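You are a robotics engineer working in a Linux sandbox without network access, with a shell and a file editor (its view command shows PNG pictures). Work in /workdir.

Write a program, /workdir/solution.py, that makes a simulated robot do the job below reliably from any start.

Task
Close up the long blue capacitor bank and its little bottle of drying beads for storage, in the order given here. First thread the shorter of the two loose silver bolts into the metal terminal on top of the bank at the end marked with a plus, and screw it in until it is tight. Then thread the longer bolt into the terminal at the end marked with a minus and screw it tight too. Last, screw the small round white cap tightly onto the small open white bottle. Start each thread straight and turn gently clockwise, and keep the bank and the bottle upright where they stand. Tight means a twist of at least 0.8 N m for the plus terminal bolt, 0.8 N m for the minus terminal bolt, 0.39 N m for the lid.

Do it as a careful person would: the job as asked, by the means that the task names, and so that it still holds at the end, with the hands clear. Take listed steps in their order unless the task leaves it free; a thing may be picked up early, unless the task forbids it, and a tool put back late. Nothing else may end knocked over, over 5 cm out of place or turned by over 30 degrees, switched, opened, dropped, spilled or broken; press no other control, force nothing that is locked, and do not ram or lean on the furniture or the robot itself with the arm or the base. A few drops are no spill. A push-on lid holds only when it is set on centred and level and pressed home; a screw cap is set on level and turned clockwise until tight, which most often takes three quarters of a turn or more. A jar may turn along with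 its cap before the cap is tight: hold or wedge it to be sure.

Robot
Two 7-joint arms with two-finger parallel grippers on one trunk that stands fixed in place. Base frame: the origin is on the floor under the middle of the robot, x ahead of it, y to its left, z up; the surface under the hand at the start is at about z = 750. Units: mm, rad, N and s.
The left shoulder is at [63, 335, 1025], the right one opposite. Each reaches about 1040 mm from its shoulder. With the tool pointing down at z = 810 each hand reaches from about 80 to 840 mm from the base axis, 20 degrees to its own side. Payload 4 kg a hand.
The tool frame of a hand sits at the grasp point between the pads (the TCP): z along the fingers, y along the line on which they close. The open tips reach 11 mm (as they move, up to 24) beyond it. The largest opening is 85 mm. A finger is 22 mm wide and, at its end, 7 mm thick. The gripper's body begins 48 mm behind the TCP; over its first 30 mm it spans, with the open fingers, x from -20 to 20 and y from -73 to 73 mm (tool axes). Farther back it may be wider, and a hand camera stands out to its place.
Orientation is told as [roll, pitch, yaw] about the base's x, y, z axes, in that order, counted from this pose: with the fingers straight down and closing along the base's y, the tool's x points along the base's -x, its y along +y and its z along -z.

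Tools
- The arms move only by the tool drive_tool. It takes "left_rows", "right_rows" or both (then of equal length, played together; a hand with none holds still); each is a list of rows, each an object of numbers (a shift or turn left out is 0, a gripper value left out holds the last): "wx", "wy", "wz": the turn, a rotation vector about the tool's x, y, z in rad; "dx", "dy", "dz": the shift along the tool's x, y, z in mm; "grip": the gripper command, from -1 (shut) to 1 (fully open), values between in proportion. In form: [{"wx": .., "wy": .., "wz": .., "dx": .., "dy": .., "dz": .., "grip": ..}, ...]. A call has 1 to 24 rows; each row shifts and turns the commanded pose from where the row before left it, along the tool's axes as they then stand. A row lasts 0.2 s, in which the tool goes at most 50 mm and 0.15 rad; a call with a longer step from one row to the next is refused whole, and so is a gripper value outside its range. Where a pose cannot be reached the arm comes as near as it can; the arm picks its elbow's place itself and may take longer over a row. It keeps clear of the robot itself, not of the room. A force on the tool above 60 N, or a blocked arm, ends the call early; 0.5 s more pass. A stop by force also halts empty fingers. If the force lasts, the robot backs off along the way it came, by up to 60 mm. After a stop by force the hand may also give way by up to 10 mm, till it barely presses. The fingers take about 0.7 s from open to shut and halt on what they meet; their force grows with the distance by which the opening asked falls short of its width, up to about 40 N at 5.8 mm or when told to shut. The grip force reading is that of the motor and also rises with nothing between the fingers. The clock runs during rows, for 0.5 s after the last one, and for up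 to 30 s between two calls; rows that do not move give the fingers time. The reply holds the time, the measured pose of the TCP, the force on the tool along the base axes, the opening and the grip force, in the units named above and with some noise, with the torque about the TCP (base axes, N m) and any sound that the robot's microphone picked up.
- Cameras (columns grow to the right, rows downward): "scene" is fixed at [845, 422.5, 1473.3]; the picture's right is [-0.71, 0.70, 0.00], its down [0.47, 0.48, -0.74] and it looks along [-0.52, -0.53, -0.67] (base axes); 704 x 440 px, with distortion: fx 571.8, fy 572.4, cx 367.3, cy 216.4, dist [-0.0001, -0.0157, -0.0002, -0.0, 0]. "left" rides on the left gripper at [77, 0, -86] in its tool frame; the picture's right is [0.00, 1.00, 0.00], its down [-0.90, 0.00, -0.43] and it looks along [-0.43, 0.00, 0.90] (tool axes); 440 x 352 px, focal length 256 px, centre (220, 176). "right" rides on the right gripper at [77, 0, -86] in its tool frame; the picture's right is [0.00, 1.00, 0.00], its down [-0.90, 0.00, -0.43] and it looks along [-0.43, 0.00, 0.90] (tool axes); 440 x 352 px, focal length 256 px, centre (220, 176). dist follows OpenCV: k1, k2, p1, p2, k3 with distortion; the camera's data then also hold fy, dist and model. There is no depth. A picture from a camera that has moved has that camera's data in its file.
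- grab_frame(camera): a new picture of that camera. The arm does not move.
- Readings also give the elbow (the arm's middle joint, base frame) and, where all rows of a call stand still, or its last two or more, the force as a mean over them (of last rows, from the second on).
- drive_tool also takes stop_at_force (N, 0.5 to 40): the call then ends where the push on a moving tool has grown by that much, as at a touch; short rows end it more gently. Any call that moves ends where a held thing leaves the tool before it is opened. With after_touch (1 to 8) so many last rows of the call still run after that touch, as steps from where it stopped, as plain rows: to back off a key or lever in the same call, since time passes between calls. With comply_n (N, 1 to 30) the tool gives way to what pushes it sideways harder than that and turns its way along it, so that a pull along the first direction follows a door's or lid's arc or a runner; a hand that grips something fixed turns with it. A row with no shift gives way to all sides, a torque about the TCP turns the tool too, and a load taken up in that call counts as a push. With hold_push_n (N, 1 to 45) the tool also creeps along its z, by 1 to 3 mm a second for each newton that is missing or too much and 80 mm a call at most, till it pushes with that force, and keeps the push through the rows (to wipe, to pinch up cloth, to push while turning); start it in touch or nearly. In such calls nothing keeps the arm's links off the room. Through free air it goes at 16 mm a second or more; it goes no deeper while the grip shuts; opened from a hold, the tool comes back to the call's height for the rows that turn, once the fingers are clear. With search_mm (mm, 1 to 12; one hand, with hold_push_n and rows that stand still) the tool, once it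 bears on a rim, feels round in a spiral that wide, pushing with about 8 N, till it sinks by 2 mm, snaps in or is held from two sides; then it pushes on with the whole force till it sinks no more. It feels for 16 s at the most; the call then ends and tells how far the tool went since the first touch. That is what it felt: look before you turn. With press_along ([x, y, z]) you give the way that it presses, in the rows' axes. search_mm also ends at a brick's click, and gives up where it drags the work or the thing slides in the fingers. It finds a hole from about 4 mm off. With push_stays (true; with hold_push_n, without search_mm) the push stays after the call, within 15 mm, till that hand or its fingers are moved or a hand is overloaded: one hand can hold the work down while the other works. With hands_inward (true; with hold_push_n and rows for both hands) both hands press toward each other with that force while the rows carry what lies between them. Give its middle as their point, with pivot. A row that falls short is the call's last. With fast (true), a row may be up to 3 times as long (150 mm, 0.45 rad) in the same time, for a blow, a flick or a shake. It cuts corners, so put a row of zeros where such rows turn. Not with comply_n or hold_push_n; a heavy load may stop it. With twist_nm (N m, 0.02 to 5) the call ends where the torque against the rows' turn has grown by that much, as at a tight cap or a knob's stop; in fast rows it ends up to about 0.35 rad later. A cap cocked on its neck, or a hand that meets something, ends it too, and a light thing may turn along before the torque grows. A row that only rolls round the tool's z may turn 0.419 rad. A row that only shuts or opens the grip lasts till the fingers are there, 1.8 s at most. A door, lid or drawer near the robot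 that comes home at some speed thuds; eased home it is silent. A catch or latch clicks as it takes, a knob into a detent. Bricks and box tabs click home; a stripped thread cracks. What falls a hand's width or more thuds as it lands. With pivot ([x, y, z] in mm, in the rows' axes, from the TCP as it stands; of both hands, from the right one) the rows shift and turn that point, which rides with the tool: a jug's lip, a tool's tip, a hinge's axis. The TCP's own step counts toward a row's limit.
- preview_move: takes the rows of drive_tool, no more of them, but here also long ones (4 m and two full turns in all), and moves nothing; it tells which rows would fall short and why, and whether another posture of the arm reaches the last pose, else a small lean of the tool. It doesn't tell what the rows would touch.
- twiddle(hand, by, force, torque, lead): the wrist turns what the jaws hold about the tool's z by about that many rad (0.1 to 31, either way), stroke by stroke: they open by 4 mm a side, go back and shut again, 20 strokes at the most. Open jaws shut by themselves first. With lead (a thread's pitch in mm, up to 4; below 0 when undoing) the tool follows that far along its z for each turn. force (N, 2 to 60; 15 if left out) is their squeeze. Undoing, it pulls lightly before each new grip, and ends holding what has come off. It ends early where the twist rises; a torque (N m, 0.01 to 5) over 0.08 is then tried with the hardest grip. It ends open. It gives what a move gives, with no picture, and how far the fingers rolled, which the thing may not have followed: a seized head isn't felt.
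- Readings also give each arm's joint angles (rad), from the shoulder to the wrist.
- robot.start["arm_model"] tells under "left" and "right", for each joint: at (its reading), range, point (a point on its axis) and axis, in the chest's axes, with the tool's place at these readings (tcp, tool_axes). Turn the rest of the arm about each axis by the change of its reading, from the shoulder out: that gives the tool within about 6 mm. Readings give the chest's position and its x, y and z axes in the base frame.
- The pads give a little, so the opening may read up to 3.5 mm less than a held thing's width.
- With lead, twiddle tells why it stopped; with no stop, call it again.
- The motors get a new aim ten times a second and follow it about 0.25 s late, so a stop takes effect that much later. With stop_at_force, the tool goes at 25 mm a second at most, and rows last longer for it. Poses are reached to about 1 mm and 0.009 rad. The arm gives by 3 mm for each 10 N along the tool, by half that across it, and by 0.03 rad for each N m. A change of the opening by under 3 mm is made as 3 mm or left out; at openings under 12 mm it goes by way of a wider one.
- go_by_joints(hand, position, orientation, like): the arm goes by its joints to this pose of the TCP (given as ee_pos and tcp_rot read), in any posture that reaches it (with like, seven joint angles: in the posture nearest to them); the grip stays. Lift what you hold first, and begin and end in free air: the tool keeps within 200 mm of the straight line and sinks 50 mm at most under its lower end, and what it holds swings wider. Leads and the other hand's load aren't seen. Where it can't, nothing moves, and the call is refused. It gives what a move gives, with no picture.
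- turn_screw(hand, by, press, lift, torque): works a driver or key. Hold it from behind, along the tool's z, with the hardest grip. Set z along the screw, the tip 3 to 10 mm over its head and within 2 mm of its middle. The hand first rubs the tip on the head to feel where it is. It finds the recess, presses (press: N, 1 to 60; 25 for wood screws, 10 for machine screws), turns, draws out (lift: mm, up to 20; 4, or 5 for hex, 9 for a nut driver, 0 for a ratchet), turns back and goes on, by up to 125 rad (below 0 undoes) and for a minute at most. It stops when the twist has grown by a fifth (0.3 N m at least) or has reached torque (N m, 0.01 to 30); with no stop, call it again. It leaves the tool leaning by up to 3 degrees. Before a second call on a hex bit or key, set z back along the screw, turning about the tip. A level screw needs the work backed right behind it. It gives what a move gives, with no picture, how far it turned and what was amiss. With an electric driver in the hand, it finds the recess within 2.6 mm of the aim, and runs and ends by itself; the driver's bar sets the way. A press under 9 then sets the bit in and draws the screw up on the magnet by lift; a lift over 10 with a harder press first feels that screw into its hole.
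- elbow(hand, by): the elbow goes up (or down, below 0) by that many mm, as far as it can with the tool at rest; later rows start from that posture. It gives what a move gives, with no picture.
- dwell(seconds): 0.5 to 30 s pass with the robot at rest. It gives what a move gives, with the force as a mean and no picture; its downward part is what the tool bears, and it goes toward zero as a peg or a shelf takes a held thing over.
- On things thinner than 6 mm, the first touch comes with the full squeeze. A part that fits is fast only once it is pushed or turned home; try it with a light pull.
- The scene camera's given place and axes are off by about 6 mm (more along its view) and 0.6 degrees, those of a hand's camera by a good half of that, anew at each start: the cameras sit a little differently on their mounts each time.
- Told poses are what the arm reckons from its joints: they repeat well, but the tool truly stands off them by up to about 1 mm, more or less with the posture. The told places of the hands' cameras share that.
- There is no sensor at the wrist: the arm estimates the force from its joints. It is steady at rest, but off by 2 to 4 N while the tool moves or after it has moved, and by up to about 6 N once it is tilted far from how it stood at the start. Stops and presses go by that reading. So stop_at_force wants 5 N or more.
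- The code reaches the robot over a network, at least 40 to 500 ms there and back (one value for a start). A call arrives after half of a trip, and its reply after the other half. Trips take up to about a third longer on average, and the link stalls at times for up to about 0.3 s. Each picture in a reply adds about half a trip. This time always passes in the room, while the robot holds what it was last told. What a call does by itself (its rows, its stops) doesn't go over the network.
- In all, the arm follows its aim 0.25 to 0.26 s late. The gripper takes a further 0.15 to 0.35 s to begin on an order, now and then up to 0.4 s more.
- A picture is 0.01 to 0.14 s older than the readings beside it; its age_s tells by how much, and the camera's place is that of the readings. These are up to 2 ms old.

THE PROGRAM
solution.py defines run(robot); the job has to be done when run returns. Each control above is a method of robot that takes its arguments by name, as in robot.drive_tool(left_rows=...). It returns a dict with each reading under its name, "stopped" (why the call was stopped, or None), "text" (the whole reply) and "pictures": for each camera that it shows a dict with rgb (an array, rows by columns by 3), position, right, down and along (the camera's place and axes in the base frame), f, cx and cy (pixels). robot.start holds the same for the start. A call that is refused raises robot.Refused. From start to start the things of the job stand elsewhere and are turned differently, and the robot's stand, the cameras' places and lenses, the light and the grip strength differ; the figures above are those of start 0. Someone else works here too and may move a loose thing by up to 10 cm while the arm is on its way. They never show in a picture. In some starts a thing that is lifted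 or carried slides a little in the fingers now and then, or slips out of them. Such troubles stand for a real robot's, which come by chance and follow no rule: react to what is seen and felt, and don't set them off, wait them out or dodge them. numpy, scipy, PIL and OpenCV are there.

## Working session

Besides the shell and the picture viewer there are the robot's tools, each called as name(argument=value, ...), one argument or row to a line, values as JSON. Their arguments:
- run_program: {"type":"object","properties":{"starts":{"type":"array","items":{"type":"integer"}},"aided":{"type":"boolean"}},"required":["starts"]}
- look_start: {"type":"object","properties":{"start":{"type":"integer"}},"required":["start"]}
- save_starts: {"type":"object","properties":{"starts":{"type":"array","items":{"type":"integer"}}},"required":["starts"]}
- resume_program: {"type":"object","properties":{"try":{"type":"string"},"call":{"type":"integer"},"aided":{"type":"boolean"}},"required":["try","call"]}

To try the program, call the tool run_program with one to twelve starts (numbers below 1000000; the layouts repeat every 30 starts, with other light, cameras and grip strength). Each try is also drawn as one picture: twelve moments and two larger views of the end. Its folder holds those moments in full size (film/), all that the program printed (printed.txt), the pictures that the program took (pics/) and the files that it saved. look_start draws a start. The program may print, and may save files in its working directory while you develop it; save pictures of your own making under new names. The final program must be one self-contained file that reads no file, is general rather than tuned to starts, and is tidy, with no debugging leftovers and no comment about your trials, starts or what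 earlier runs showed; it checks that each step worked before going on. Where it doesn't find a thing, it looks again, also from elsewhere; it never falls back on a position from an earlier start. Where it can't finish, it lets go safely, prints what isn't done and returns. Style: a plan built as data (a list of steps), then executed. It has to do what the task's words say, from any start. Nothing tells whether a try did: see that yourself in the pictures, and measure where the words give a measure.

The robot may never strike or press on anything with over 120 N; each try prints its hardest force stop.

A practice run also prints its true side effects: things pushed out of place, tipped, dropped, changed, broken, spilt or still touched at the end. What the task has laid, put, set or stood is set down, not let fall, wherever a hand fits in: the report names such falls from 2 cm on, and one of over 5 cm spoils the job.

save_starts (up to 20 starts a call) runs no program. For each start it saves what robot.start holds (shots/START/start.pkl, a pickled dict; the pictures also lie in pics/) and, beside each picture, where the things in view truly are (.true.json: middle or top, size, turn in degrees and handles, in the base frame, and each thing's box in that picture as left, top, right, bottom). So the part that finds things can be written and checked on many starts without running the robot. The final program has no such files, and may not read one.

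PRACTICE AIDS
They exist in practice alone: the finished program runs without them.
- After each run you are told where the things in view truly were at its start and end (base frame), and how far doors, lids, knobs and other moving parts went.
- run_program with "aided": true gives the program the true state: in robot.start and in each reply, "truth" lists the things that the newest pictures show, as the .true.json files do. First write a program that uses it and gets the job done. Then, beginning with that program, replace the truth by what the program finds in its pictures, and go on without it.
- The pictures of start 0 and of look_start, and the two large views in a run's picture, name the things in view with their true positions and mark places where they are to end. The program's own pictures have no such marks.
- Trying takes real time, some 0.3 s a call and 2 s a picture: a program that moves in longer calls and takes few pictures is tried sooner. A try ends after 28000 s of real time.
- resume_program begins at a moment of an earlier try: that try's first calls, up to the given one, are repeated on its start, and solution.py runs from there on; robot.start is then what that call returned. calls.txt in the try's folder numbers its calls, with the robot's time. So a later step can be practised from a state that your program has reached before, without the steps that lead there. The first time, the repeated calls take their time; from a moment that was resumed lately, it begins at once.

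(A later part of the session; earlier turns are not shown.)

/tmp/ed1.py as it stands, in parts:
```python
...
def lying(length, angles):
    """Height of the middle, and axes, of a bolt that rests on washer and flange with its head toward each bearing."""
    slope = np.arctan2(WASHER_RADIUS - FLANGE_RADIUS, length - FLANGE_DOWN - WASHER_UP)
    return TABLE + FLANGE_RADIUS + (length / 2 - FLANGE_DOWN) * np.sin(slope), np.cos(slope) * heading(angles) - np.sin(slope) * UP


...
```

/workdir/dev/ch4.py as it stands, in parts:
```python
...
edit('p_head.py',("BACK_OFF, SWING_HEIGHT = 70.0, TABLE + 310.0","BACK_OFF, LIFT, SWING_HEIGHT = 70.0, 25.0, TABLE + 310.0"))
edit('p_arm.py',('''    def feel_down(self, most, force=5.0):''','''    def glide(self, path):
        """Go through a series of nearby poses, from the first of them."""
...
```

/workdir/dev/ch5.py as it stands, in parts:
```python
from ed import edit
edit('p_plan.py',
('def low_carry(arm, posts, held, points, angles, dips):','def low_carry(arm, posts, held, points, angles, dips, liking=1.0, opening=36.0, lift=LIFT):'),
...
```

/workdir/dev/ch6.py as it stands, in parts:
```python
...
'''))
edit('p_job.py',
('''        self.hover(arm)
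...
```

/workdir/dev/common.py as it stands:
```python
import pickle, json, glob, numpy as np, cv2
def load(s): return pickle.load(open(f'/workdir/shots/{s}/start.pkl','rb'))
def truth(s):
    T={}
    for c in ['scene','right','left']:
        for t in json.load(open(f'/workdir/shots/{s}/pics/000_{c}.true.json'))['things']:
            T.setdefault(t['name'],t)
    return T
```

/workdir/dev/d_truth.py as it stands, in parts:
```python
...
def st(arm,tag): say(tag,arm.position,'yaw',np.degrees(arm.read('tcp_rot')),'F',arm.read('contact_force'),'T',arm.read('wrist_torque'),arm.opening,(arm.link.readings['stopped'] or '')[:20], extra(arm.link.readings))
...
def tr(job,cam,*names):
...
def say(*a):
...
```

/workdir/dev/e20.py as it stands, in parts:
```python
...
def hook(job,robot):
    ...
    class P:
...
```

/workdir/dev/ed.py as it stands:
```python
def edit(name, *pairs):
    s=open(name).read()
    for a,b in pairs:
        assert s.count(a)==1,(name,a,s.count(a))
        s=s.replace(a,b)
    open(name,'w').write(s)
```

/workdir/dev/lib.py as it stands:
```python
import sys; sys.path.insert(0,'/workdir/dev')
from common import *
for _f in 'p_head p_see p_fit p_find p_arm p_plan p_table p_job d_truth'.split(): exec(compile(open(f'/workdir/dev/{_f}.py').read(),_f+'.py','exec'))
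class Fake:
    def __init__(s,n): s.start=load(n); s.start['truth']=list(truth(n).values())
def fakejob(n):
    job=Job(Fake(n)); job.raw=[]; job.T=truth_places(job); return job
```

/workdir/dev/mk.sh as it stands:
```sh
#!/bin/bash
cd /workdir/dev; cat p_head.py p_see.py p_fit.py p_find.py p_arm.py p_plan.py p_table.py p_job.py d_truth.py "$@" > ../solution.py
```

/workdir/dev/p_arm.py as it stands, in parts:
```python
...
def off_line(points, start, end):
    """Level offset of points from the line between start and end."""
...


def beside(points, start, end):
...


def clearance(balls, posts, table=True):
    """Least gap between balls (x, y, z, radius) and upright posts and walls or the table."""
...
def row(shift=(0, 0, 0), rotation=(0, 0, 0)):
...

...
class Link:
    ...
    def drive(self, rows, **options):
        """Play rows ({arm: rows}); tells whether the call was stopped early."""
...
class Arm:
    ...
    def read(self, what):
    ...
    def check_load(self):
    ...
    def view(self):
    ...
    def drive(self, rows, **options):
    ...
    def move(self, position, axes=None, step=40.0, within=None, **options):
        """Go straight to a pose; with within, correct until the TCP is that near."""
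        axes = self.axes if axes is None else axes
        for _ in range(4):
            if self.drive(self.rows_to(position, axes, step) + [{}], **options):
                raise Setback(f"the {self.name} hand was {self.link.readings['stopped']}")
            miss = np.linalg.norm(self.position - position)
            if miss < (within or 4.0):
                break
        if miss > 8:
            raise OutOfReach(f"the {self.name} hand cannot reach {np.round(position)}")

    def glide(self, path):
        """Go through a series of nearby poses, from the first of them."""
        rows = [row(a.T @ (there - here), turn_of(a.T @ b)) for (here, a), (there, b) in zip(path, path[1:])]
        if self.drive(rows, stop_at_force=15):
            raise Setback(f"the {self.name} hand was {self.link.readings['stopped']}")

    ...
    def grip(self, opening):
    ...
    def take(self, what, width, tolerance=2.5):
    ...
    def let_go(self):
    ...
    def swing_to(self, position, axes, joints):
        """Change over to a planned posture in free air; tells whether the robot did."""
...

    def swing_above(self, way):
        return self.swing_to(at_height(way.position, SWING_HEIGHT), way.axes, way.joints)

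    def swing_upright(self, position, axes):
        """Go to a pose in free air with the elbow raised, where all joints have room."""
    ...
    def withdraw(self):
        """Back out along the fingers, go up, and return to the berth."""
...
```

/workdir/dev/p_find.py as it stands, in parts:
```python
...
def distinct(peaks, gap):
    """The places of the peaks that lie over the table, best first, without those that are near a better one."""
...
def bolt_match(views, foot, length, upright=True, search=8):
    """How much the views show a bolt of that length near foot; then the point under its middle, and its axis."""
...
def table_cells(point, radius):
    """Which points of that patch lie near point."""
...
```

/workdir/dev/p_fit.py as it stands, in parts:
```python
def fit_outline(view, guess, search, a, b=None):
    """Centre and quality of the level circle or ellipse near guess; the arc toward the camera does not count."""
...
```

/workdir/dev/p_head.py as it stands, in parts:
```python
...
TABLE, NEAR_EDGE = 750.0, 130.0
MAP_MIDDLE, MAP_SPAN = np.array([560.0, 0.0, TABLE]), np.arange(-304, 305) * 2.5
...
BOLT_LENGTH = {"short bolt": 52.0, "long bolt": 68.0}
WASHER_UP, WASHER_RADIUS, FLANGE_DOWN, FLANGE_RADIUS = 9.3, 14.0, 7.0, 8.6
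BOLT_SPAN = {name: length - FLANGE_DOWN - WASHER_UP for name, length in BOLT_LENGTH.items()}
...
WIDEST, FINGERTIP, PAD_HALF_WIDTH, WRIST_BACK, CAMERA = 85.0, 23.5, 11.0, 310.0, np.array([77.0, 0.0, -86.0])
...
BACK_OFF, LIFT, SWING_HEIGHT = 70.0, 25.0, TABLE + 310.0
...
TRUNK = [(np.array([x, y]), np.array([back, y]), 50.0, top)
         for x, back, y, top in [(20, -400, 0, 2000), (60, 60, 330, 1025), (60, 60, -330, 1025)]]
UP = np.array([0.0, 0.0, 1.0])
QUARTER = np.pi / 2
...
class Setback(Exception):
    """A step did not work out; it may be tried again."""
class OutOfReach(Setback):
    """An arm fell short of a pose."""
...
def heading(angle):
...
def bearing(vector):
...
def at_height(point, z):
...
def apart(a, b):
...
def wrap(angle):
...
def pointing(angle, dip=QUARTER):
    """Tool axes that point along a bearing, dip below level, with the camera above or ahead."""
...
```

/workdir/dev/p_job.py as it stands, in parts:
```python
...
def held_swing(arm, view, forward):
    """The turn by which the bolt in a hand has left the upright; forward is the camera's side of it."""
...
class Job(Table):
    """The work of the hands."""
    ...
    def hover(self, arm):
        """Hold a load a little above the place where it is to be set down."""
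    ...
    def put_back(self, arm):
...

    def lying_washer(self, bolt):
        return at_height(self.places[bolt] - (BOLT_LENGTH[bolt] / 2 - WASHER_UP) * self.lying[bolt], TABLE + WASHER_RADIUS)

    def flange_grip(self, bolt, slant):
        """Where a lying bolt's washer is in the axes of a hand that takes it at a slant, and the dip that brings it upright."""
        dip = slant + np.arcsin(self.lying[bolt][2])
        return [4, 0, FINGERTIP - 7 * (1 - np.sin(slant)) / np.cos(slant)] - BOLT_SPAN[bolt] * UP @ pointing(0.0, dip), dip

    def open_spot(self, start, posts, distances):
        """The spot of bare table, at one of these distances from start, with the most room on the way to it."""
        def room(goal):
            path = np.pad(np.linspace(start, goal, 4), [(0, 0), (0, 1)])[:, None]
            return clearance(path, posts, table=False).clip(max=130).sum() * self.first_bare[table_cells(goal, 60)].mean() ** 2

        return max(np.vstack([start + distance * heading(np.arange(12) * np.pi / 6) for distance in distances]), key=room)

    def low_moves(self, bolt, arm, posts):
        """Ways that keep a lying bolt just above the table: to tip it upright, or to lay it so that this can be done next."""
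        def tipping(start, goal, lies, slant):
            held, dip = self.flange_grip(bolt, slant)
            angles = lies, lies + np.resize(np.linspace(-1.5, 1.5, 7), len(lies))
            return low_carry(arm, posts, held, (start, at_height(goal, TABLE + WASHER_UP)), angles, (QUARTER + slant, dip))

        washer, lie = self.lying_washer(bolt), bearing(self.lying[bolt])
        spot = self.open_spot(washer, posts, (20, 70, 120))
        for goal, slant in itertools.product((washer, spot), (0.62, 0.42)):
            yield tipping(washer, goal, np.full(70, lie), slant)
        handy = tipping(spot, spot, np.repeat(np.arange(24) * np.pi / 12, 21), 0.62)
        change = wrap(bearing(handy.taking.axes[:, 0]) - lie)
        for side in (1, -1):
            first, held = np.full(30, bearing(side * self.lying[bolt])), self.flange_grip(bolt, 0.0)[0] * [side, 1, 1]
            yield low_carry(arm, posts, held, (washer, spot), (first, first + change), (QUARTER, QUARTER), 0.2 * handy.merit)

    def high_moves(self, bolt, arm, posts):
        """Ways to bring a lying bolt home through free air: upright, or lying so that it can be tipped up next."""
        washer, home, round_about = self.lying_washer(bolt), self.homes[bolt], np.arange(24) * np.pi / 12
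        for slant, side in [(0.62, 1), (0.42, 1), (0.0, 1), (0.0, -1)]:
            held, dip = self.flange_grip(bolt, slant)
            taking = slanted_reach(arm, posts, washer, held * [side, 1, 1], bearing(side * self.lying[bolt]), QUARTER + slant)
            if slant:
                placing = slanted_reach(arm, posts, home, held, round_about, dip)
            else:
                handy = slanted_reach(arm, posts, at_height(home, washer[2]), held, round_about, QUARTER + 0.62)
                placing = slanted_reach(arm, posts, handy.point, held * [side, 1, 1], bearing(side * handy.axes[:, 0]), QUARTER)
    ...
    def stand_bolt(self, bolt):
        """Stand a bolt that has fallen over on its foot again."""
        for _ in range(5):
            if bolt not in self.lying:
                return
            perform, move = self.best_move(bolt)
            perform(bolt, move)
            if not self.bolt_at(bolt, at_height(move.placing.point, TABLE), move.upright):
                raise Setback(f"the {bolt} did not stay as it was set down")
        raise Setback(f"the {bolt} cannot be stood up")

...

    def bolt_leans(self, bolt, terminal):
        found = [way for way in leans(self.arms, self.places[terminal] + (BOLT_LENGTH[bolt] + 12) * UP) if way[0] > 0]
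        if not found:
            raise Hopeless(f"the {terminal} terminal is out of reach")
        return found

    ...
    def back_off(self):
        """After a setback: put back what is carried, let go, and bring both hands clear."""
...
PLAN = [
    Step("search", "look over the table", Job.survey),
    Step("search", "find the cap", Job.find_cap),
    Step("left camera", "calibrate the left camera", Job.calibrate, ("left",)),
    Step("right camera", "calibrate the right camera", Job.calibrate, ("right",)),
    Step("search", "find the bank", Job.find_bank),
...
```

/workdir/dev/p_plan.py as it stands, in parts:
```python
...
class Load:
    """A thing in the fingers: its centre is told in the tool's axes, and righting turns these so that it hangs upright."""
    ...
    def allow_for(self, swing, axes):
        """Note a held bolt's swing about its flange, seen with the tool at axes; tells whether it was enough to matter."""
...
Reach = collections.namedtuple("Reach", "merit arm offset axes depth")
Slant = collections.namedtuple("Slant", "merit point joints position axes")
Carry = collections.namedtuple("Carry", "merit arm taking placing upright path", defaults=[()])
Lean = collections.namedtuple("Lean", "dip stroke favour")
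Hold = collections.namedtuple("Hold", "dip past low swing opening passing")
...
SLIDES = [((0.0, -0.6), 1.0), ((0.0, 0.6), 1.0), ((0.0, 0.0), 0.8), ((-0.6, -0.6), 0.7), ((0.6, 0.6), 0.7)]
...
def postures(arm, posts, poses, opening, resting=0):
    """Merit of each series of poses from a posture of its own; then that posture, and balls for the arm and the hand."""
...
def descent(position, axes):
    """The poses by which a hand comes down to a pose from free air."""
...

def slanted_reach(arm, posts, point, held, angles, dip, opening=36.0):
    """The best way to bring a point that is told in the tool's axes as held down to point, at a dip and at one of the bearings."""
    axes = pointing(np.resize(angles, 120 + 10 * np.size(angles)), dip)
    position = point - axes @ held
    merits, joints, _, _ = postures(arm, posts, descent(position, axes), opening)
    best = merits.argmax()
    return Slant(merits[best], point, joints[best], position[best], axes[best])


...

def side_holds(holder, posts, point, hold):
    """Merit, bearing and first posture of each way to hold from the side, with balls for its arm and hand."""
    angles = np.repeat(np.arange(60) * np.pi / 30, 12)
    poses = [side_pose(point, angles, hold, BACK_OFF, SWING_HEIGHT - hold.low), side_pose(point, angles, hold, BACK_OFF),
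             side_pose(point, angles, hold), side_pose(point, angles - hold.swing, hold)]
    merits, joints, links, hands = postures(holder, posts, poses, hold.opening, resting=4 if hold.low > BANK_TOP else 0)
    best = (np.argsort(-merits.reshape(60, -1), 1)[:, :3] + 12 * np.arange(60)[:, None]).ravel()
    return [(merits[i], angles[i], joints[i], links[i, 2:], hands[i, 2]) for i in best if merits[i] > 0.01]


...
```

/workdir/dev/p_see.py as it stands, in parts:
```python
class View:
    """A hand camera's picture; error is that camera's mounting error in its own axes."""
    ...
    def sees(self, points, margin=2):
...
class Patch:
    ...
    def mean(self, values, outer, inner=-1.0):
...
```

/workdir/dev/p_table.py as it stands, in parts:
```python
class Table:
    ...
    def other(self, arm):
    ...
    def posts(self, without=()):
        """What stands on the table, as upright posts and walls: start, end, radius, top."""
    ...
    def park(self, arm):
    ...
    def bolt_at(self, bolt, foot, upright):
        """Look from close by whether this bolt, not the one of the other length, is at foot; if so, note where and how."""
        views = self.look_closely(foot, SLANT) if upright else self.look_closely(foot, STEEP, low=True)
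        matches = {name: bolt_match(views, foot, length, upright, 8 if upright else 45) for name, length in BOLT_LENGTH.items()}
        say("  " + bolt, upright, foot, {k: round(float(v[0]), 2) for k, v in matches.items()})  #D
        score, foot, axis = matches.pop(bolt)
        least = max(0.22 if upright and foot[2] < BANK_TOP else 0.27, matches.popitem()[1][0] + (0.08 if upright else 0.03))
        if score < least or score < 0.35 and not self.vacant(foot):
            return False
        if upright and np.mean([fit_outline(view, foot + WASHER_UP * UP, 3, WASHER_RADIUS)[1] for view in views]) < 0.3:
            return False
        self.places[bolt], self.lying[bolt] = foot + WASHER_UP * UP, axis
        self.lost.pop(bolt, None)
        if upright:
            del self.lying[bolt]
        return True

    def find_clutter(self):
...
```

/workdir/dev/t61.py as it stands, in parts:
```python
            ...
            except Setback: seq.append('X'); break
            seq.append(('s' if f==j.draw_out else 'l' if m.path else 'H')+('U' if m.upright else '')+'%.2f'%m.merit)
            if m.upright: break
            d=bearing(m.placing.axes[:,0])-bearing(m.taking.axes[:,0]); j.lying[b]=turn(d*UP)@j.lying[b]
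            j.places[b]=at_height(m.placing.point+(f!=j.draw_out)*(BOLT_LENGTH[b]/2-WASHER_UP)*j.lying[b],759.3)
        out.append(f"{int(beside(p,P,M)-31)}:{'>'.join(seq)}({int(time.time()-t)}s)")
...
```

View /tmp/m.png

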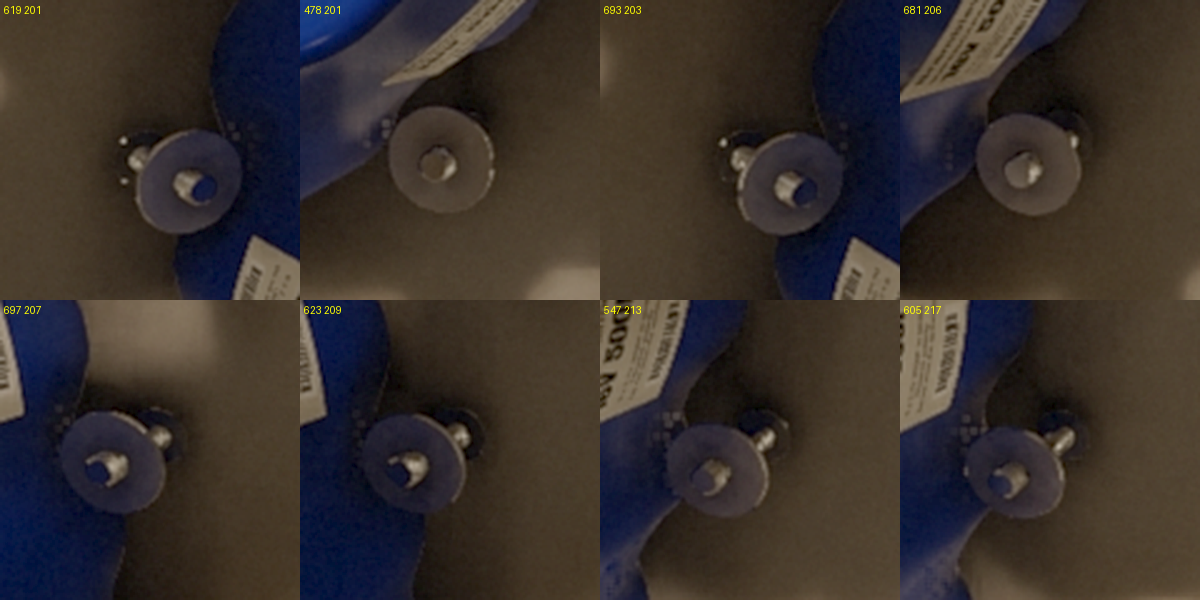

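```bash
cd /workdir/runs; sed -n 124,146p 080_start335/trace.txt | cut -c1-330; cd ../dev; grep -n "^def fit_outline" -A22 p_fit.py p_see.py | cut -d- -f3-; grep -n "^def bolt_postures" -A42 p_find.py | cut -d- -f2-
```

```text
546.9 go_by l 0 [261.9, -127.0, 1059.9] [0, -24, -3] [0.8, 0.6, -1.1, 1.4, 0.9, 1.6, 1.3] el [229, 177, 1379] F [0.5, 0.9, 0.8] 34.0  
557.6 drive l 8 [244.9, -125.3, 814.0] [0, -24, -3] [0.9, 0.9, -0.9, 1.8, 1.3, 1.1, 0.8] el [264, 80, 1295] F [-0.1, 1.5, 1.4] 34.0  
558.6 drive l 2 [246.3, -126.6, 814.3] [0, -24, -3] [0.9, 0.9, -0.9, 1.8, 1.2, 1.1, 0.8] el [264, 78, 1293] F [-0.2, 1.6, 1.7] 34.0  
561.0 drive l 9 [262.1, -127.7, 777.2] [0, -24, -3] [0.9, 1.0, -0.8, 1.8, 1.3, 1.1, 0.8] el [278, 65, 1269] F [-0.3, 1.2, 1.7] 34.0  
562.0 drive l 2 [262.0, -126.3, 778.5] [0, -24, -3] [0.9, 1.0, -0.8, 1.8, 1.3, 1.1, 0.8] el [277, 66, 1270] F [0.1, 1.2, 1.2] 34.0  
563.0 drive l 2 [262.3, -127.0, 777.3] [0, -24, -3] [0.9, 1.0, -0.8, 1.8, 1.4, 1.1, 0.8] el [278, 67, 1271] F [0.3, 1.1, 1.2] 34.0  
564.9 drive l 3 [262.3, -127.0, 777.4] [0, -24, -3] [0.9, 1.0, -0.8, 1.8, 1.4, 1.1, 0.8] el [278, 67, 1271] F [0.3, 0.8, 1.3] 17.2  
566.3 drive l 4 [262.4, -127.1, 802.5] [0, -24, -3] [0.9, 0.9, -0.8, 1.8, 1.3, 1.1, 0.8] el [274, 80, 1287] F [-0.1, 1.0, 0.3] 17.2  
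568.6 drive l 8 [261.6, -127.1, 1060.3] [0, -24, -3] [0.8, 0.6, -1.1, 1.4, 0.9, 1.5, 1.3] el [227, 181, 1381] F [0.5, -0.1, 0.1] 17.2  
REFUSED go_by_joints {'hand': 'left', 'position': [319.5176798504255, -163.206227832072, 1060.0], 'orientation': [4.440892098500626e-16, 1.300918812810659, 2.094395102393196], 'like': [0.8781937674233963, 0.3224414220650701, -0.3036872213639777, 2.3895194630283974, -0.18338087532506184, -0.8758577678068519, 0.1785573508590321]} 
573.9 drive l 20 [320.9, -161.9, 988.3] [-1, 74, 120] [0.4, 0.9, -1.1, 2.4, 2.8, 1.4, -2.3] el [378, 216, 1276] F [0.6, 0.9, -0.5] 17.2  
577.7 drive l 6 [320.1, -164.6, 817.1] [0, 75, 120] [1.0, 1.2, -0.1, 2.4, 3.1, 1.7, -3.1] el [261, -4, 1184] F [1.4, -0.7, -1.0] 17.2  
579.0 drive l 2 [320.3, -162.6, 818.4] [-11, 75, 109] [1.1, 1.2, -0.1, 2.4, 3.1, 1.8, -3.1] el [250, -13, 1177] F [1.4, -0.2, -0.2] 17.2  
581.1 drive l 2 [319.6, -163.9, 817.1] [-10, 75, 110] [1.1, 1.2, -0.1, 2.4, 3.1, 1.7, -3.0] el [254, -9, 1181] F [1.1, 0.4, 0.1] 17.2  
585.0 drive l 24 [319.0, -164.1, 798.1] [-10, 75, 110] [1.1, 1.3, -0.1, 2.4, 3.1, 1.8, -3.0] el [260, -16, 1157] F [0.5, 0.0, 1.2] 17.2 stopped in row 16 (left hand): the force on the tool changed by as much as was asked; the  
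586.8 drive l 3 [319.0, -164.1, 798.1] [-10, 75, 111] [1.1, 1.3, -0.1, 2.4, 3.1, 1.8, -3.0] el [259, -17, 1157] F [0.7, -0.1, 0.8] 31.7  
588.0 drive l 2 [299.2, -131.4, 808.1] [-10, 75, 111] [1.1, 1.3, -0.1, 2.5, 3.0, 1.9, -3.0] el [265, -19, 1141] F [1.1, 0.1, 0.2] 31.7  
589.2 drive l 8 [299.4, -132.4, 855.8] [-10, 75, 111] [0.9, 1.2, -0.4, 2.5, 3.1, 1.9, -2.8] el [309, 32, 1188] F [0.8, -0.7, -0.8] 31.7  ['left hand out of reach, approached as far as the arm can: row 2 (row 2: joint 4, 5 at its end (1 is at the shoulder); short by 25.0 mm and 0.0 rad)']
590.0 drive l 7 [300.1, -133.3, 860.9] [-10, 75, 111] [0.8, 1.2, -0.4, 2.5, 3.1, 1.9, -2.7] el [326, 47, 1187] F [0.6, 0.2, -0.5] 31.7  ['left hand out of reach, approached as far as the arm can: row 1 (row 1: joint 4, 5 at its end (1 is at the shoulder); short by 29.0 mm and 0.0 rad)']
591.3 drive l 6 [300.4, -136.0, 870.3] [-10, 75, 111] [0.7, 1.2, -0.6, 2.5, 3.1, 1.8, -2.6] el [359, 76, 1177] F [0.9, 0.2, -0.2] 31.7  ['left hand out of reach, approached as far as the arm can: row 1 (row 1: joint 4, 5 at its end (1 is at the shoulder); short by 30.0 mm and 0.0 rad)']
592.7 drive l 6 [300.8, -137.3, 880.1] [-12, 75, 109] [0.6, 1.3, -0.8, 2.5, 3.1, 1.8, -2.4] el [393, 106, 1153] F [0.4, 0.5, -0.2] 31.7  ['left hand out of reach, approached as far as the arm can: row 1 (row 1: joint 4, 5 at its end (1 is at the shoulder); short by 29.0 mm and 0.0 rad)']
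593.9 drive l 3 [301.0, -138.6, 892.1] [-11, 75, 110] [0.5, 1.4, -1.0, 2.5, 3.1, 1.8, -2.1] el [430, 145, 1101] F [0.5, 0.4, 0.6] 31.7  ['left hand out of reach, approached as far as the arm can: row 1 (row 1: joint 4, 5 at its end (1 is at the shoulder); short by 13.0 mm and 0.0 rad)']
595.4 drive l 2 [301.9, -140.3, 902.7] [-11, 75, 110] [0.4, 1.6, -1.3, 2.5, 3.1, 1.9, -1.8] el [451, 175, 1030] F [1.0, 0.6, 0.6] 31.7  ['left hand out of reach, approached as far as the arm can: row 1 (row 1: joint 4, 5 at its end (1 is at the shoulder); short by 25.0 mm and 0.0 rad)']
p_fit.py:2:def fit_outline(view, guess, search, a, b=None):
    """Centre and quality of the level circle or ellipse near guess; the arc toward the camera does not count."""
    patch = Patch(view, guess, search + a + 6, 0.4)
    near = np.linalg.norm(patch.points - guess, axis=-1) <= search
    angles = np.arange(12) * np.pi / 12 if b else [0.0]
    scores = np.array([patch.outline(a, b, angle) * near for angle in angles])
    best = np.unravel_index(scores.argmax(), scores.shape)
    centre, angle, grown = patch.points[best[1:]].copy(), angles[best[0]], 0.0
    t = np.linspace(0, 2 * np.pi, 120, endpoint=False)
    for reach in (1.8, 1.2):
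        rim = np.c_[a * np.cos(t), (b or a) * np.sin(t), 0 * t] @ turn(angle * UP).T
        normal = heading(angle + np.arctan2(a * np.sin(t), (b or a) * np.cos(t)))
        offsets = grown + np.linspace(-reach, reach, 41) * patch.pixel
        profile = view.colours(centre + rim[:, None] + normal[:, None] * offsets[:, None])
        slope = np.linalg.norm(np.gradient(cv2.GaussianBlur(profile, (0, 0), 3, sigmaY=1), axis=1), axis=-1)
        edge = slope.argmax(1)
        hidden = normal @ (view.place - centre) > 0.12 * (view.place[2] - centre[2]) + 0.25 * apart(view.place, centre)
        used = (edge > 3) & (edge < 37) & ~hidden
        if used.sum() < 20:
            return centre, 0.0
        model = np.c_[normal[:, :2], np.ones(len(t)), np.cross(rim, normal)[:, 2]][used]
        prior = np.array([0.0, 0.0, 1.0, 1.0])
        fit = least_squares(lambda x: np.r_[model @ x - offsets[edge[used]], prior * x],
47:def bolt_postures(length, upright):
    """Height of a bolt's middle over what it rests on, and its possible axes: on its tip, or lying on washer and flange."""
    if upright:
        return length / 2, [UP]
    slope = np.arctan2(WASHER_RADIUS - FLANGE_RADIUS, length - FLANGE_DOWN - WASHER_UP)
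    axes = np.cos(slope) * heading(np.arange(120) * np.pi / 60) - np.sin(slope) * UP
    return FLANGE_RADIUS + (length / 2 - FLANGE_DOWN) * np.sin(slope), axes


def correlate(image, kernel):
    return cv2.matchTemplate(np.asarray(image, np.float32), np.asarray(kernel, np.float32), cv2.TM_CCORR)


def silhouette_match(view, middle, shapes, search, shine):
    """For each shape and level shift: how well edges follow its outline and, by shine, glints fill it; and how much is in sight."""
    flats = (view.behind(middle + shapes, middle[2]) - middle)[..., :2]
    half, found = int(abs(flats).max()) + 9, []
    patch = Patch(view, middle, half + search, 1.0)
    bank = cv2.morphologyEx(patch.blue().astype(np.uint8), cv2.MORPH_OPEN, np.ones((5, 5)))
    free = (1 - cv2.dilate(bank, np.ones((7, 7))) * (middle[2] < BANK_TOP)) * patch.seen
    glints = patch.glints() * free
    for flat in flats:
        mask = np.zeros((4 * half + 2,) * 2, np.uint8)
        for corners in np.rint((flat + half + 0.25) * 32).astype(np.int32):
            cv2.fillConvexPoly(mask, cv2.convexHull(corners), 1, shift=4)
        mask = cv2.resize(mask.astype(np.float32), None, fx=0.5, fy=0.5, interpolation=cv2.INTER_AREA)
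        down, right = np.gradient(cv2.GaussianBlur(mask, (0, 0), 0.7))
        rim = np.hypot(down, right)
        outline = (right + 1j * down) ** 2 / (rim + 1e-6) / rim.sum()
        band = abs(cv2.distanceTransform((mask < 0.5).astype(np.uint8), cv2.DIST_L2, 3) - 2.5 * patch.pixel - 3) < 2
        edges = cv2.dilate(sum(correlate(part(patch.grain) * free, part(outline)) for part in (np.real, np.imag)), np.ones((3, 3)))
        edges -= 0.5 * correlate(patch.busy * free, band / band.sum())
        filled = correlate(glints, mask / mask.sum() - band / band.sum())
        found.append(((1 - shine) * edges + shine * filled, correlate(free, rim / rim.sum())))
    return np.swapaxes(found, 0, 1)


def shape_match(views, foot, height, shapes, search, shine=0.0):
    """How much the views show one of the shapes at a height over a point near foot; then that point, and which shape."""
    middle, total, weights = foot + height * UP, np.zeros((len(shapes),) + (2 * search + 1,) * 2), 0.3
    for view in views:
        if view.sees(middle, 20) and apart(view.place, middle) < 1.5 * (view.place[2] - foot[2]):
            match, in_sight = silhouette_match(view, middle, shapes, search, shine)
```

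```bash
cd /workdir/dev; mkdir -p bak9; cp p_*.py bak9/; cat > ch7.py <<'E'
from ed import edit
s=open('p_job.py').read()
a=s.index('    def lying_washer('); b=s.index('    def bolt_leans(')
s=s[:a]+'''    def flange_grip(self, bolt, slant):
        """Where a lying bolt's washer is in the axes of a hand that takes it at a slant, and the dip that brings it upright."""
        dip = slant + np.arcsin(self.lying[bolt][2])
        return [4, 0, FINGERTIP - 7 * (1 - np.sin(slant)) / np.cos(slant)] - BOLT_SPAN[bolt] * UP @ pointing(0.0, dip), dip

    def open_spots(self, start, posts, distances):
        """The three roomiest spots of bare table that lie at these distances from start, with a free way to them."""
        def room(goal):
            path = np.pad(np.linspace(start, goal, 10)[3:], [(0, 0), (0, 1)])[:, None]
            gaps = clearance(path, posts, table=False).clip(max=130)
            return (gaps.min() > WASHER_RADIUS) * (gaps[-1] + gaps.mean()) * self.first_bare[table_cells(goal, 60)].mean() ** 2

        goals = np.vstack([start + distance * heading(np.arange(16) * np.pi / 8) for distance in distances])
        return distinct([(room(goal), goal) for goal in goals if self.first_bare[table_cells(goal, 50)].mean() > 0.8], 70)[:3]

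    def lifting_moves(self, bolt, arm, posts):
        """Ways to take a lying bolt by its flange and tip it upright, or to lay it so that this can be done next."""
        def tipping(start, goal, lies, slant):
            held, dip = self.flange_grip(bolt, slant)
            angles = lies, lies + np.resize(np.linspace(-1.5, 1.5, 7), len(lies))
            return low_move(arm, posts, held, (start, at_height(goal, TABLE + WASHER_UP)), angles, (QUARTER + slant, dip))

        axis, lie = self.lying[bolt], bearing(self.lying[bolt])
        washer = at_height(self.places[bolt] - (BOLT_LENGTH[bolt] / 2 - WASHER_UP) * axis, TABLE + WASHER_RADIUS)
        for spot in [washer, *self.open_spots(washer, posts, (60, 120, 200))]:
            for slant in (0.62, 0.42):
                yield tipping(washer, spot, np.full(70, lie), slant)
            handy = tipping(spot, spot, np.repeat(np.arange(24) * np.pi / 12, 14), 0.62)
            change = wrap(bearing(handy.axes[:, 0]) - lie)
            for side in (1, -1):
                first, held = np.full(30, bearing(side * axis)), self.flange_grip(bolt, 0.0)[0] * [side, 1, 1]
                yield low_move(arm, posts, held, (washer, spot), (first, first + change), (QUARTER, QUARTER), 0.2 * handy.merit)

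    def sliding_moves(self, bolt, arm, posts):
        """Ways to slide a bolt into the open, with the hand leaning off the bank's wall; one on its head is toppled too."""
        middle, away = at_height(self.places[bolt], TABLE + 10), off_line(self.places[bolt], self.places["plus"], self.places["minus"])
        for spot, (asides, liking), dip in itertools.product(self.open_spots(middle, posts, (80,)), SLIDES, (0.75, 1.0, 1.25)):
            angles, dips = bearing(-away) + np.outer(asides, np.ones(40)), (dip, dip - 0.35 * self.on_head(bolt))
            yield low_move(arm, posts, [-3, 0, FINGERTIP - 3], (middle, spot), angles, dips, liking, opening=80.0, lift=2.0)

    def on_head(self, bolt):
        return self.lying[bolt][2] < -0.5

    def best_move(self, bolt):
        """The first way of handling a fallen bolt that has room, and its move; coming near the clutter is the last resort."""
        kinds = [(self.carry_over, self.lifting_moves)] * (not self.on_head(bolt)) + [(self.draw_out, self.sliding_moves)]
        for without, (perform, moves) in itertools.product([[bolt], [bolt, "clutter"]], kinds):
            found = [move for arm in self.arms for move in moves(bolt, arm, self.posts(without) + TRUNK) if move.merit > 0.015]
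            say("  ", moves.__name__, without, [(round(float(m.merit), 2), m.arm.name, m.upright, m.start.round().tolist(), m.goal.round().tolist()) for m in sorted(found, key=by_score)[-1:]])  #D
            if found:
                return perform, max(found, key=by_score)
        raise Setback(f"there is no room to take the fallen {bolt}")

    def stand_bolt(self, bolt):
        """Stand a fallen bolt on its foot again."""
        for _ in range(6):
            if bolt not in self.lying:
                return
            perform, move = self.best_move(bolt)
            self.come_down(move)
            del self.places[bolt]
            perform(bolt, move)
            move.arm.withdraw()
            if not self.bolt_at(bolt, at_height(move.goal, TABLE), move.upright):
                raise Setback(f"the {bolt} did not stay as it was set down")
        raise Setback(f"the {bolt} cannot be stood up")

    def come_down(self, move):
        arm = move.arm
        self.park(self.other(arm))
        self.park(arm)
        arm.grip(move.opening)
        if not arm.swing_to(at_height(move.position, SWING_HEIGHT), move.axes, move.joints):
            raise OutOfReach(f"the {arm.name} arm cannot take the planned posture")
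        arm.move(move.position - 40 * move.axes[:, 2], move.axes, within=0.7, stop_at_force=15)
        arm.move(move.position, move.axes, step=5, within=0.5, stop_at_force=10)

    def draw_out(self, bolt, move):
        """Pinch a bolt however it comes to hand, and slide it over the table."""
        if move.arm.grip(0) < 3:
            raise Setback(f"the {move.arm.name} hand missed the {bolt}")
        st(move.arm, "  pinched")  #D
        move.arm.glide(move.path)
        move.arm.grip(move.opening)

    def carry_over(self, bolt, move):
        """Take a lying bolt, turn it just above the table, and set it down."""
        arm, width = move.arm, 2 * FLANGE_RADIUS
        arm.take(bolt, width)
        st(arm, "  gripped")  #D
        arm.load = Load(bolt, width, 60.0, (move.goal, move.path[-1][1]), (move.start - arm.position) @ arm.axes, np.eye(3))
        arm.glide(move.path)
        st(arm, "  carried")  #D
        for _ in range(3 * move.upright):
            self.hover(arm)
            arm.check_load()
            if not arm.load.allow_for(held_swing(arm, arm.view(), -heading(arm.angle)), arm.axes):
                break
        tr(self, arm.name, "terminal bolt")  #D
        self.put_back(arm)
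        st(arm, "  set down")  #D
        arm.let_go()

'''+s[b:]
open('p_job.py','w').write(s)
s=open('p_plan.py').read()
a=s.index('def slanted_reach('); b=s.index('def side_holds(')
s=s[:a]+'''def low_move(arm, posts, held, points, angles, dips, liking=1.0, opening=35.0, lift=LIFT):
    """The best way to bring held, told in the tool's axes, from a first point, bearing and dip to the last, just above the table."""
    axes = np.array([pointing(angle, dip) for angle, dip in zip(np.linspace(*angles, 25), np.linspace(*dips, 25))])
    positions = np.linspace(*points, 25)[:, None] - axes @ held
    path = list(zip(positions + lift * UP, axes))
    poses = descent(positions[0], axes[0]) + path[4:-1:4] + descent(positions[-1], axes[-1])[::-1]
    merits, joints, _, _ = postures(arm, posts, poses, opening)
    best = merits.argmax()
    return Move(liking * merits[best], arm, *points, dips[0] > QUARTER, opening, joints[best], positions[0, best], axes[0, best],
                [(place[best], tool[best]) for place, tool in path])


'''+s[b:]
open('p_plan.py','w').write(s)
edit('p_plan.py',('''Slant = collections.namedtuple("Slant", "merit point joints position axes")
Carry = collections.namedtuple("Carry", "merit arm taking placing upright path", defaults=[()])
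''','''Move = collections.namedtuple("Move", "merit arm start goal upright opening joints position axes path")
'''))
edit('p_arm.py',('''        """Go through a series of nearby poses, from the first of them."""
''','''        """Go through a series of poses that lie close together."""
        self.drive([row((path[0][0] - self.position) @ self.axes / 3)] * 3)
        self.check_load()
'''),('''    def swing_above(self, way):
        return self.swing_to(at_height(way.position, SWING_HEIGHT), way.axes, way.joints)

''',''))
E
python ch7.py; grep -n "swing_above\|Slant\|slanted_reach" p_*.py; grep -n "def distinct" -A8 p_*.py | cut -d- -f3-; python - <<'E'
s=open('t61.py').read()
s=s.replace("'l' if m.path else 'H'","'l'").replace("bearing(m.placing.axes[:,0])-bearing(m.taking.axes[:,0])","bearing(m.path[-1][1][:,0])-bearing(m.axes[:,0])").replace("m.placing.point","m.goal").replace("range(4):\n            try","range(5):\n            try").replace("-110","-98")
open('t61.py','w').write(s)
E
for g in "1 2 5 9" "7 13 21 22"; do OMP_NUM_THREADS=1 timeout 570 python t61.py $g > /tmp/v61_${g// /_}.txt 2>&1 & done; wait; cat /tmp/v61_*.txt
```

```text
p_find.py:18:def distinct(peaks, gap):
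    """The places of the peaks that lie over the table, best first, without those that are near a better one."""
    places = []
    for _, place in sorted(peaks, key=by_score, reverse=True):
        if place[0] > NEAR_EDGE and all(apart(place, other) > gap for other in places):
            places.append(place)
    return places


1 37:s1.00>l0.06>lU0.68(88s)  100:lU0.16(21s)  26:X(72s)  77:lU0.38(10s)  70:s0.94>lU0.24(33s)  36:s0.99>lU0.24(33s)
2 34:lU0.40(10s)  142:lU0.35(10s)  50:lU0.36(10s)  99:l0.06>lU0.87(21s)  39:lU0.56(10s)  92:lU0.28(10s)
7 66:s1.00>lU1.00(71s)  72:l0.13>lU1.00(42s)  106:l0.15>lU0.98(34s)  52:lU0.62(15s)  102:lU0.98(10s)  120:lU0.54(10s)
13 163:lU0.51(10s)  75:l0.18>lU1.00(20s)  37:s0.03>lU0.35(33s)  63:s1.00>l0.16>lU0.99(45s)  69:l0.05>lU1.00(22s)  220:lU0.72(11s)
21 98:lU0.98(11s)  177:lU0.49(11s)  89:lU1.00(15s)  30:s0.70>l0.20>lU1.00(71s)  205:lU0.42(23s)  77:l0.05>lU0.35(29s)
```

```bash
cd /workdir/dev; (OMP_NUM_THREADS=1 nohup python t61.py 5 9 22 > /tmp/w61_a.txt 2>&1 &) ; cat > t64.py <<'E'
from lib import *
import glob,json,re
from PIL import Image
d='../runs/080_start350/pics/'
for f in sorted(glob.glob(d+'[5-7]??_*.png')):
    p=json.load(open(f[:-4]+'.json'))
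    if apart(p['position'],[540,-70])>150 or p['position'][2]>1100: continue
    p['rgb']=np.array(Image.open(f).convert('RGB')); v=View(p,np.zeros(6))
    if not v.sees(np.array([540,-70,790.]),20): continue
    print(f[-13:-4],np.round(p['position']),[(c[:2].round().tolist(),round(float(q),2)) for L in (52,68) for c,q in [fit_outline(v,np.array([540,-72,750+L-9.3]),25,WASHER_RADIUS)]])
E
OMP_NUM_THREADS=1 python t64.py | head -20
```

```text
/509_left [550. -72. 978.] [([533.0, -67.0], 0.77), ([535.0, -67.0], 0.85)]
547_right [ 475. -153.  966.] [([536.0, -71.0], 0.82), ([531.0, -80.0], 0.56)]
/567_left [548. -72. 978.] [([534.0, -66.0], 0.91), ([535.0, -67.0], 0.97)]
605_right [ 461. -157.  967.] [([536.0, -71.0], 0.68), ([529.0, -81.0], 0.53)]
619_right [464. -20. 966.] [([536.0, -69.0], 0.97), ([529.0, -63.0], 0.64)]
623_right [ 450. -105.  966.] [([536.0, -70.0], 0.89), ([530.0, -74.0], 0.42)]
635_right [ 624. -134. 1042.] [([522.0, -89.0], 0.14), ([530.0, -91.0], 0.11)]
637_right [ 646.  -19. 1040.] [([528.0, -50.0], 0.28), ([534.0, -54.0], 0.54)]
681_right [ 505. -140.  967.] [([537.0, -70.0], 1.0), ([532.0, -77.0], 0.48)]
693_right [465. -15. 966.] [([537.0, -69.0], 0.91), ([529.0, -64.0], 0.62)]
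697_right [ 450. -100.  967.] [([536.0, -70.0], 0.89), ([528.0, -74.0], 0.54)]
/725_left [ 542.  -60. 1040.] [([540.0, -73.0], 1.0), ([540.0, -72.0], 1.0)]
763_right [551. -92. 966.] [([537.0, -70.0], 0.88), ([538.0, -71.0], 0.56)]
788_right [ 622. -134. 1040.] [([527.0, -79.0], 0.14), ([533.0, -84.0], 0.08)]
790_right [ 645.  -18. 1040.] [([529.0, -51.0], 0.32), ([535.0, -55.0], 0.39)]
793_right [465. -14. 966.] [([537.0, -69.0], 0.89), ([530.0, -63.0], 0.66)]
797_right [ 449. -100.  966.] [([536.0, -70.0], 0.86), ([529.0, -73.0], 0.61)]
```

```bash
cd /workdir/dev; cat > ch8.py <<'E'
from ed import edit
edit('p_table.py',
('''        matches = {name: bolt_match(views, foot, length, upright, 8 if upright else 45)''','''        washers, qualities = zip(*(fit_outline(view, foot + (BOLT_LENGTH[bolt] - WASHER_UP) * UP, 25, WASHER_RADIUS) for view in views))
        if not upright and min(qualities) > 0.7 and apart(*washers) < 3:
            return self.note_bolt(bolt, at_height(washers[0], TABLE), -UP)
        matches = {name: bolt_match(views, foot, length, upright, 8 if upright else 45)'''),
('''        self.places[bolt], self.lying[bolt] = foot + WASHER_UP * UP, axis
        self.lost.pop(bolt, None)
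        if upright:
            del self.lying[bolt]
        return True
''','''        return self.note_bolt(bolt, foot, axis)

    def note_bolt(self, bolt, foot, axis):
        self.places[bolt], self.lying[bolt] = foot + WASHER_UP * UP, axis
        self.lost.pop(bolt, None)
        if axis[2] > 0.5:
            del self.lying[bolt]
        return True
'''))
E
python ch8.py; grep -n "left the tool" ../runs/080_start350/trace.txt | cut -c1-60; awk '$2>1095 && $2<1135' ../runs/080_start350/calls.txt | tr '\n' ';'; cat > e72.py <<'E'

def run(robot):
    """practice: go on from a fallen bolt; the first map of the bare table is made up"""
    job=Job(robot); hook(job,robot)
    for a in job.arms:
        if a.opening<5: job.lost['short bolt']=a.position
    job.back_off()
    job.homes={'short bolt':np.array([430,-180,759.3]),'long bolt':np.array([430,-20,759.3])}
    X,Y=np.meshgrid(MAP_SPAN+MAP_MIDDLE[0],MAP_SPAN+MAP_MIDDLE[1]); job.first_bare=(X>335)&(X<700)&(abs(Y+100)<350)
    for s in PLAN[:7]: s.action(job,*s.things)
    job.first_bare&=beside(np.stack([X,Y],-1),job.places['plus'],job.places['minus'])>34
    for s in PLAN[7:12]: s.action(job,*s.things)
    print('stood',job.places['short bolt'])
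E
./mk.sh e72.py; sleep 420; cat /tmp/w61_a.txt
```

```text
174:714.0 drive r 14 [461.5, -155.2, 973.0] [0, 0, -130] [0.
279:1106.7 drive r 13 [529.8, -51.0, 972.6] [0, 0, -88] [0.2
383 1095.2 s drive_tool;384 1095.7 s grab_frame;385 1098.7 s drive_tool;386 1100.8 s drive_tool;387 1102.5 s drive_tool;388 1104.3 s drive_tool;389 1106.7 s drive_tool;390 1108.6 s drive_tool;391 1109.9 s drive_tool;392 1114.1 s drive_tool;393 1115.5 s drive_tool;394 1117.3 s drive_tool;395 1117.8 s grab_frame;396 1121.5 s drive_tool;397 1121.9 s grab_frame;398 1125.5 s drive_tool;399 1125.9 s grab_frame;400 1128.2 s drive_tool;401 1128.6 s grab_frame;402 1132.3 s drive_tool;403 1132.7 s grab_frame;5 93:s1.00>s1.00>lU0.02(66s)  105:lU0.48(10s)  40:s0.62>s0.56>l0.09>lU0.97(70s)  162:lU0.76(10s)  25:s0.53>s1.00>s0.52>s1.00>lU0.27(113s)  177:lU0.72(10s)
9 57:lU0.31(9s)  100:lU0.23(10s)  231:lU0.29(9s)  26:X(46s)  137:l0.05>lU0.58(19s)  64:X(46s)
```

resume_program(
  try="080_start350",
  call=389,
  aided=true,
)

```text
start 350: the program crashed; ended at 1114 s after 3 calls; force stops 0; side effects: plus bolt tipped; picture: runs/081_start350/film.png
truly, at the start (base frame, mm): supercapacitor bank middle [574.0, -140.0, 821.0], turned -98.0 degrees; silica gel bottle middle [377.0, 322.0, 782.0], turned -8.0 degrees; plus terminal bolt middle [430.0, -180.0, 776.0], turned 90.0 degrees; plus terminal washer middle [430.0, -180.0, 758.0], slid to -0.2 (shut 0.0, open 27.0); minus terminal bolt middle [430.0, -20.0, 784.0], turned 90.0 degrees; minus terminal nut middle [430.0, -20.0, 765.0], turned to 90.0 degrees (shut 0.0, open 12470.0); minus terminal washer middle [430.0, -20.0, 758.0], slid to -0.2 (shut 0.0, open 43.0); lid middle [420.0, 120.0, 756.0], turned 90.0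 degrees
truly, at the end (base frame, mm): supercapacitor bank middle [574.0, -140.0, 821.0], turned -98.0 degrees; silica gel bottle middle [377.0, 322.0, 782.0], turned -8.0 degrees; black box lid middle [676.0, -584.0, 813.0], turned 105.0 degrees; pen pot middle [645.0, 570.0, 799.0], turned 90.0 degrees; black storage box middle [676.0, -584.0, 789.0], turned 105.0 degrees; disc case lid middle [678.0, -590.0, 760.0], turned to -0.0 degrees (shut 0.0, open 175.0); clear disc case middle [678.0, -590.0, 754.0], turned 105.0 degrees; blank disc middle [764.0, -720.0, 811.0], turned -150.0 degrees; blank disc middle [764.0, -720.0, 807.0], turned 90.0 degrees; shrink-wrapped pack of blank discs middle [764.0, -720.0, 782.0], turned 90.0 degrees; offcut of white wire middle [745.0, -768.0, 778.0]; disc spindle middle [764.0, -720.0, 804.0], turned 90.0 degrees; steel parts dish middle [700.0, 345.0, 771.0], turned 90.0 degrees; yellow duster middle [802.0, 537.0, 751.0], its own corners [[905.0, 437.0, 751.0], [904.0, 634.0, 751.0], [705.0, 634.0, 751.0], [707.0, 437.0, 752.0]], 100% lying open
truly, parts that move: plus terminal washer slides from 0 (shut) to 27 (open) mm: -0.2 at the start, -0.2 to 0 on the way, 0 at the end; minus terminal nut turns from 0 (shut) to 12470 (open) degrees: 90 at the start, 90 to 90 on the way, 90 at the end; minus terminal washer slides from 0 (shut) to 43 (open) mm: -0.2 at the start, -0.2 to -0.2 on the way, -0.2 at the end; disc case lid turns from 0 (shut) to 175 (open) degrees: -0 at the start, -0 to -0 on the way, -0 at the end; black probe-end clip lever turns from 0 (shut) to 38 (open) degrees: 3.1 at the start, 3.1 to 3.1 on the way, 3.1 at the end; multimeter range dial turns from 0 (shut) to 180 (open) degrees: 54 at the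 start, 54 to 54 on the way, 54 at the end; red probe-end clip lever turns from 0 (shut) to 38 (open) degrees: 3.4 at the start, 3.4 to 3.4 on the way, 3.4 at the end
Traceback (most recent call last):
  File "solution.py", line 1765, in run
    for s in PLAN[:7]: s.action(job,*s.things)
                       ~~~~~~~~^^^^^^^^^^^^^^^
  File "solution.py", line 993, in survey
    self.pictures.append((arm, self.link.robot.start["pictures"][arm.name]))
                               ~~~~~~~~~~~~~~~~~~~~~~~~~~~~~~~~~^^^^^^^^^^
KeyError: 'left'
```

```bash
cd /workdir/runs; cat /tmp/w61_a.txt | tail -1; d=$(ls -d 08*_start350 | tail -1); echo $d; grep -v "truth minus" $d/log.txt | tail -32 | cut -c1-190
```

```text
22 87:s1.00>s1.00>s1.00>s1.00>s1.00(113s)  114:lU1.00(10s)  85:l0.20>lU1.00(19s)  100:s0.53>lU1.00(34s)  88:s1.00>s1.00>s1.00>s1.00>s1.00(116s)  71:s0.68>lU0.45(33s)
081_start350
```

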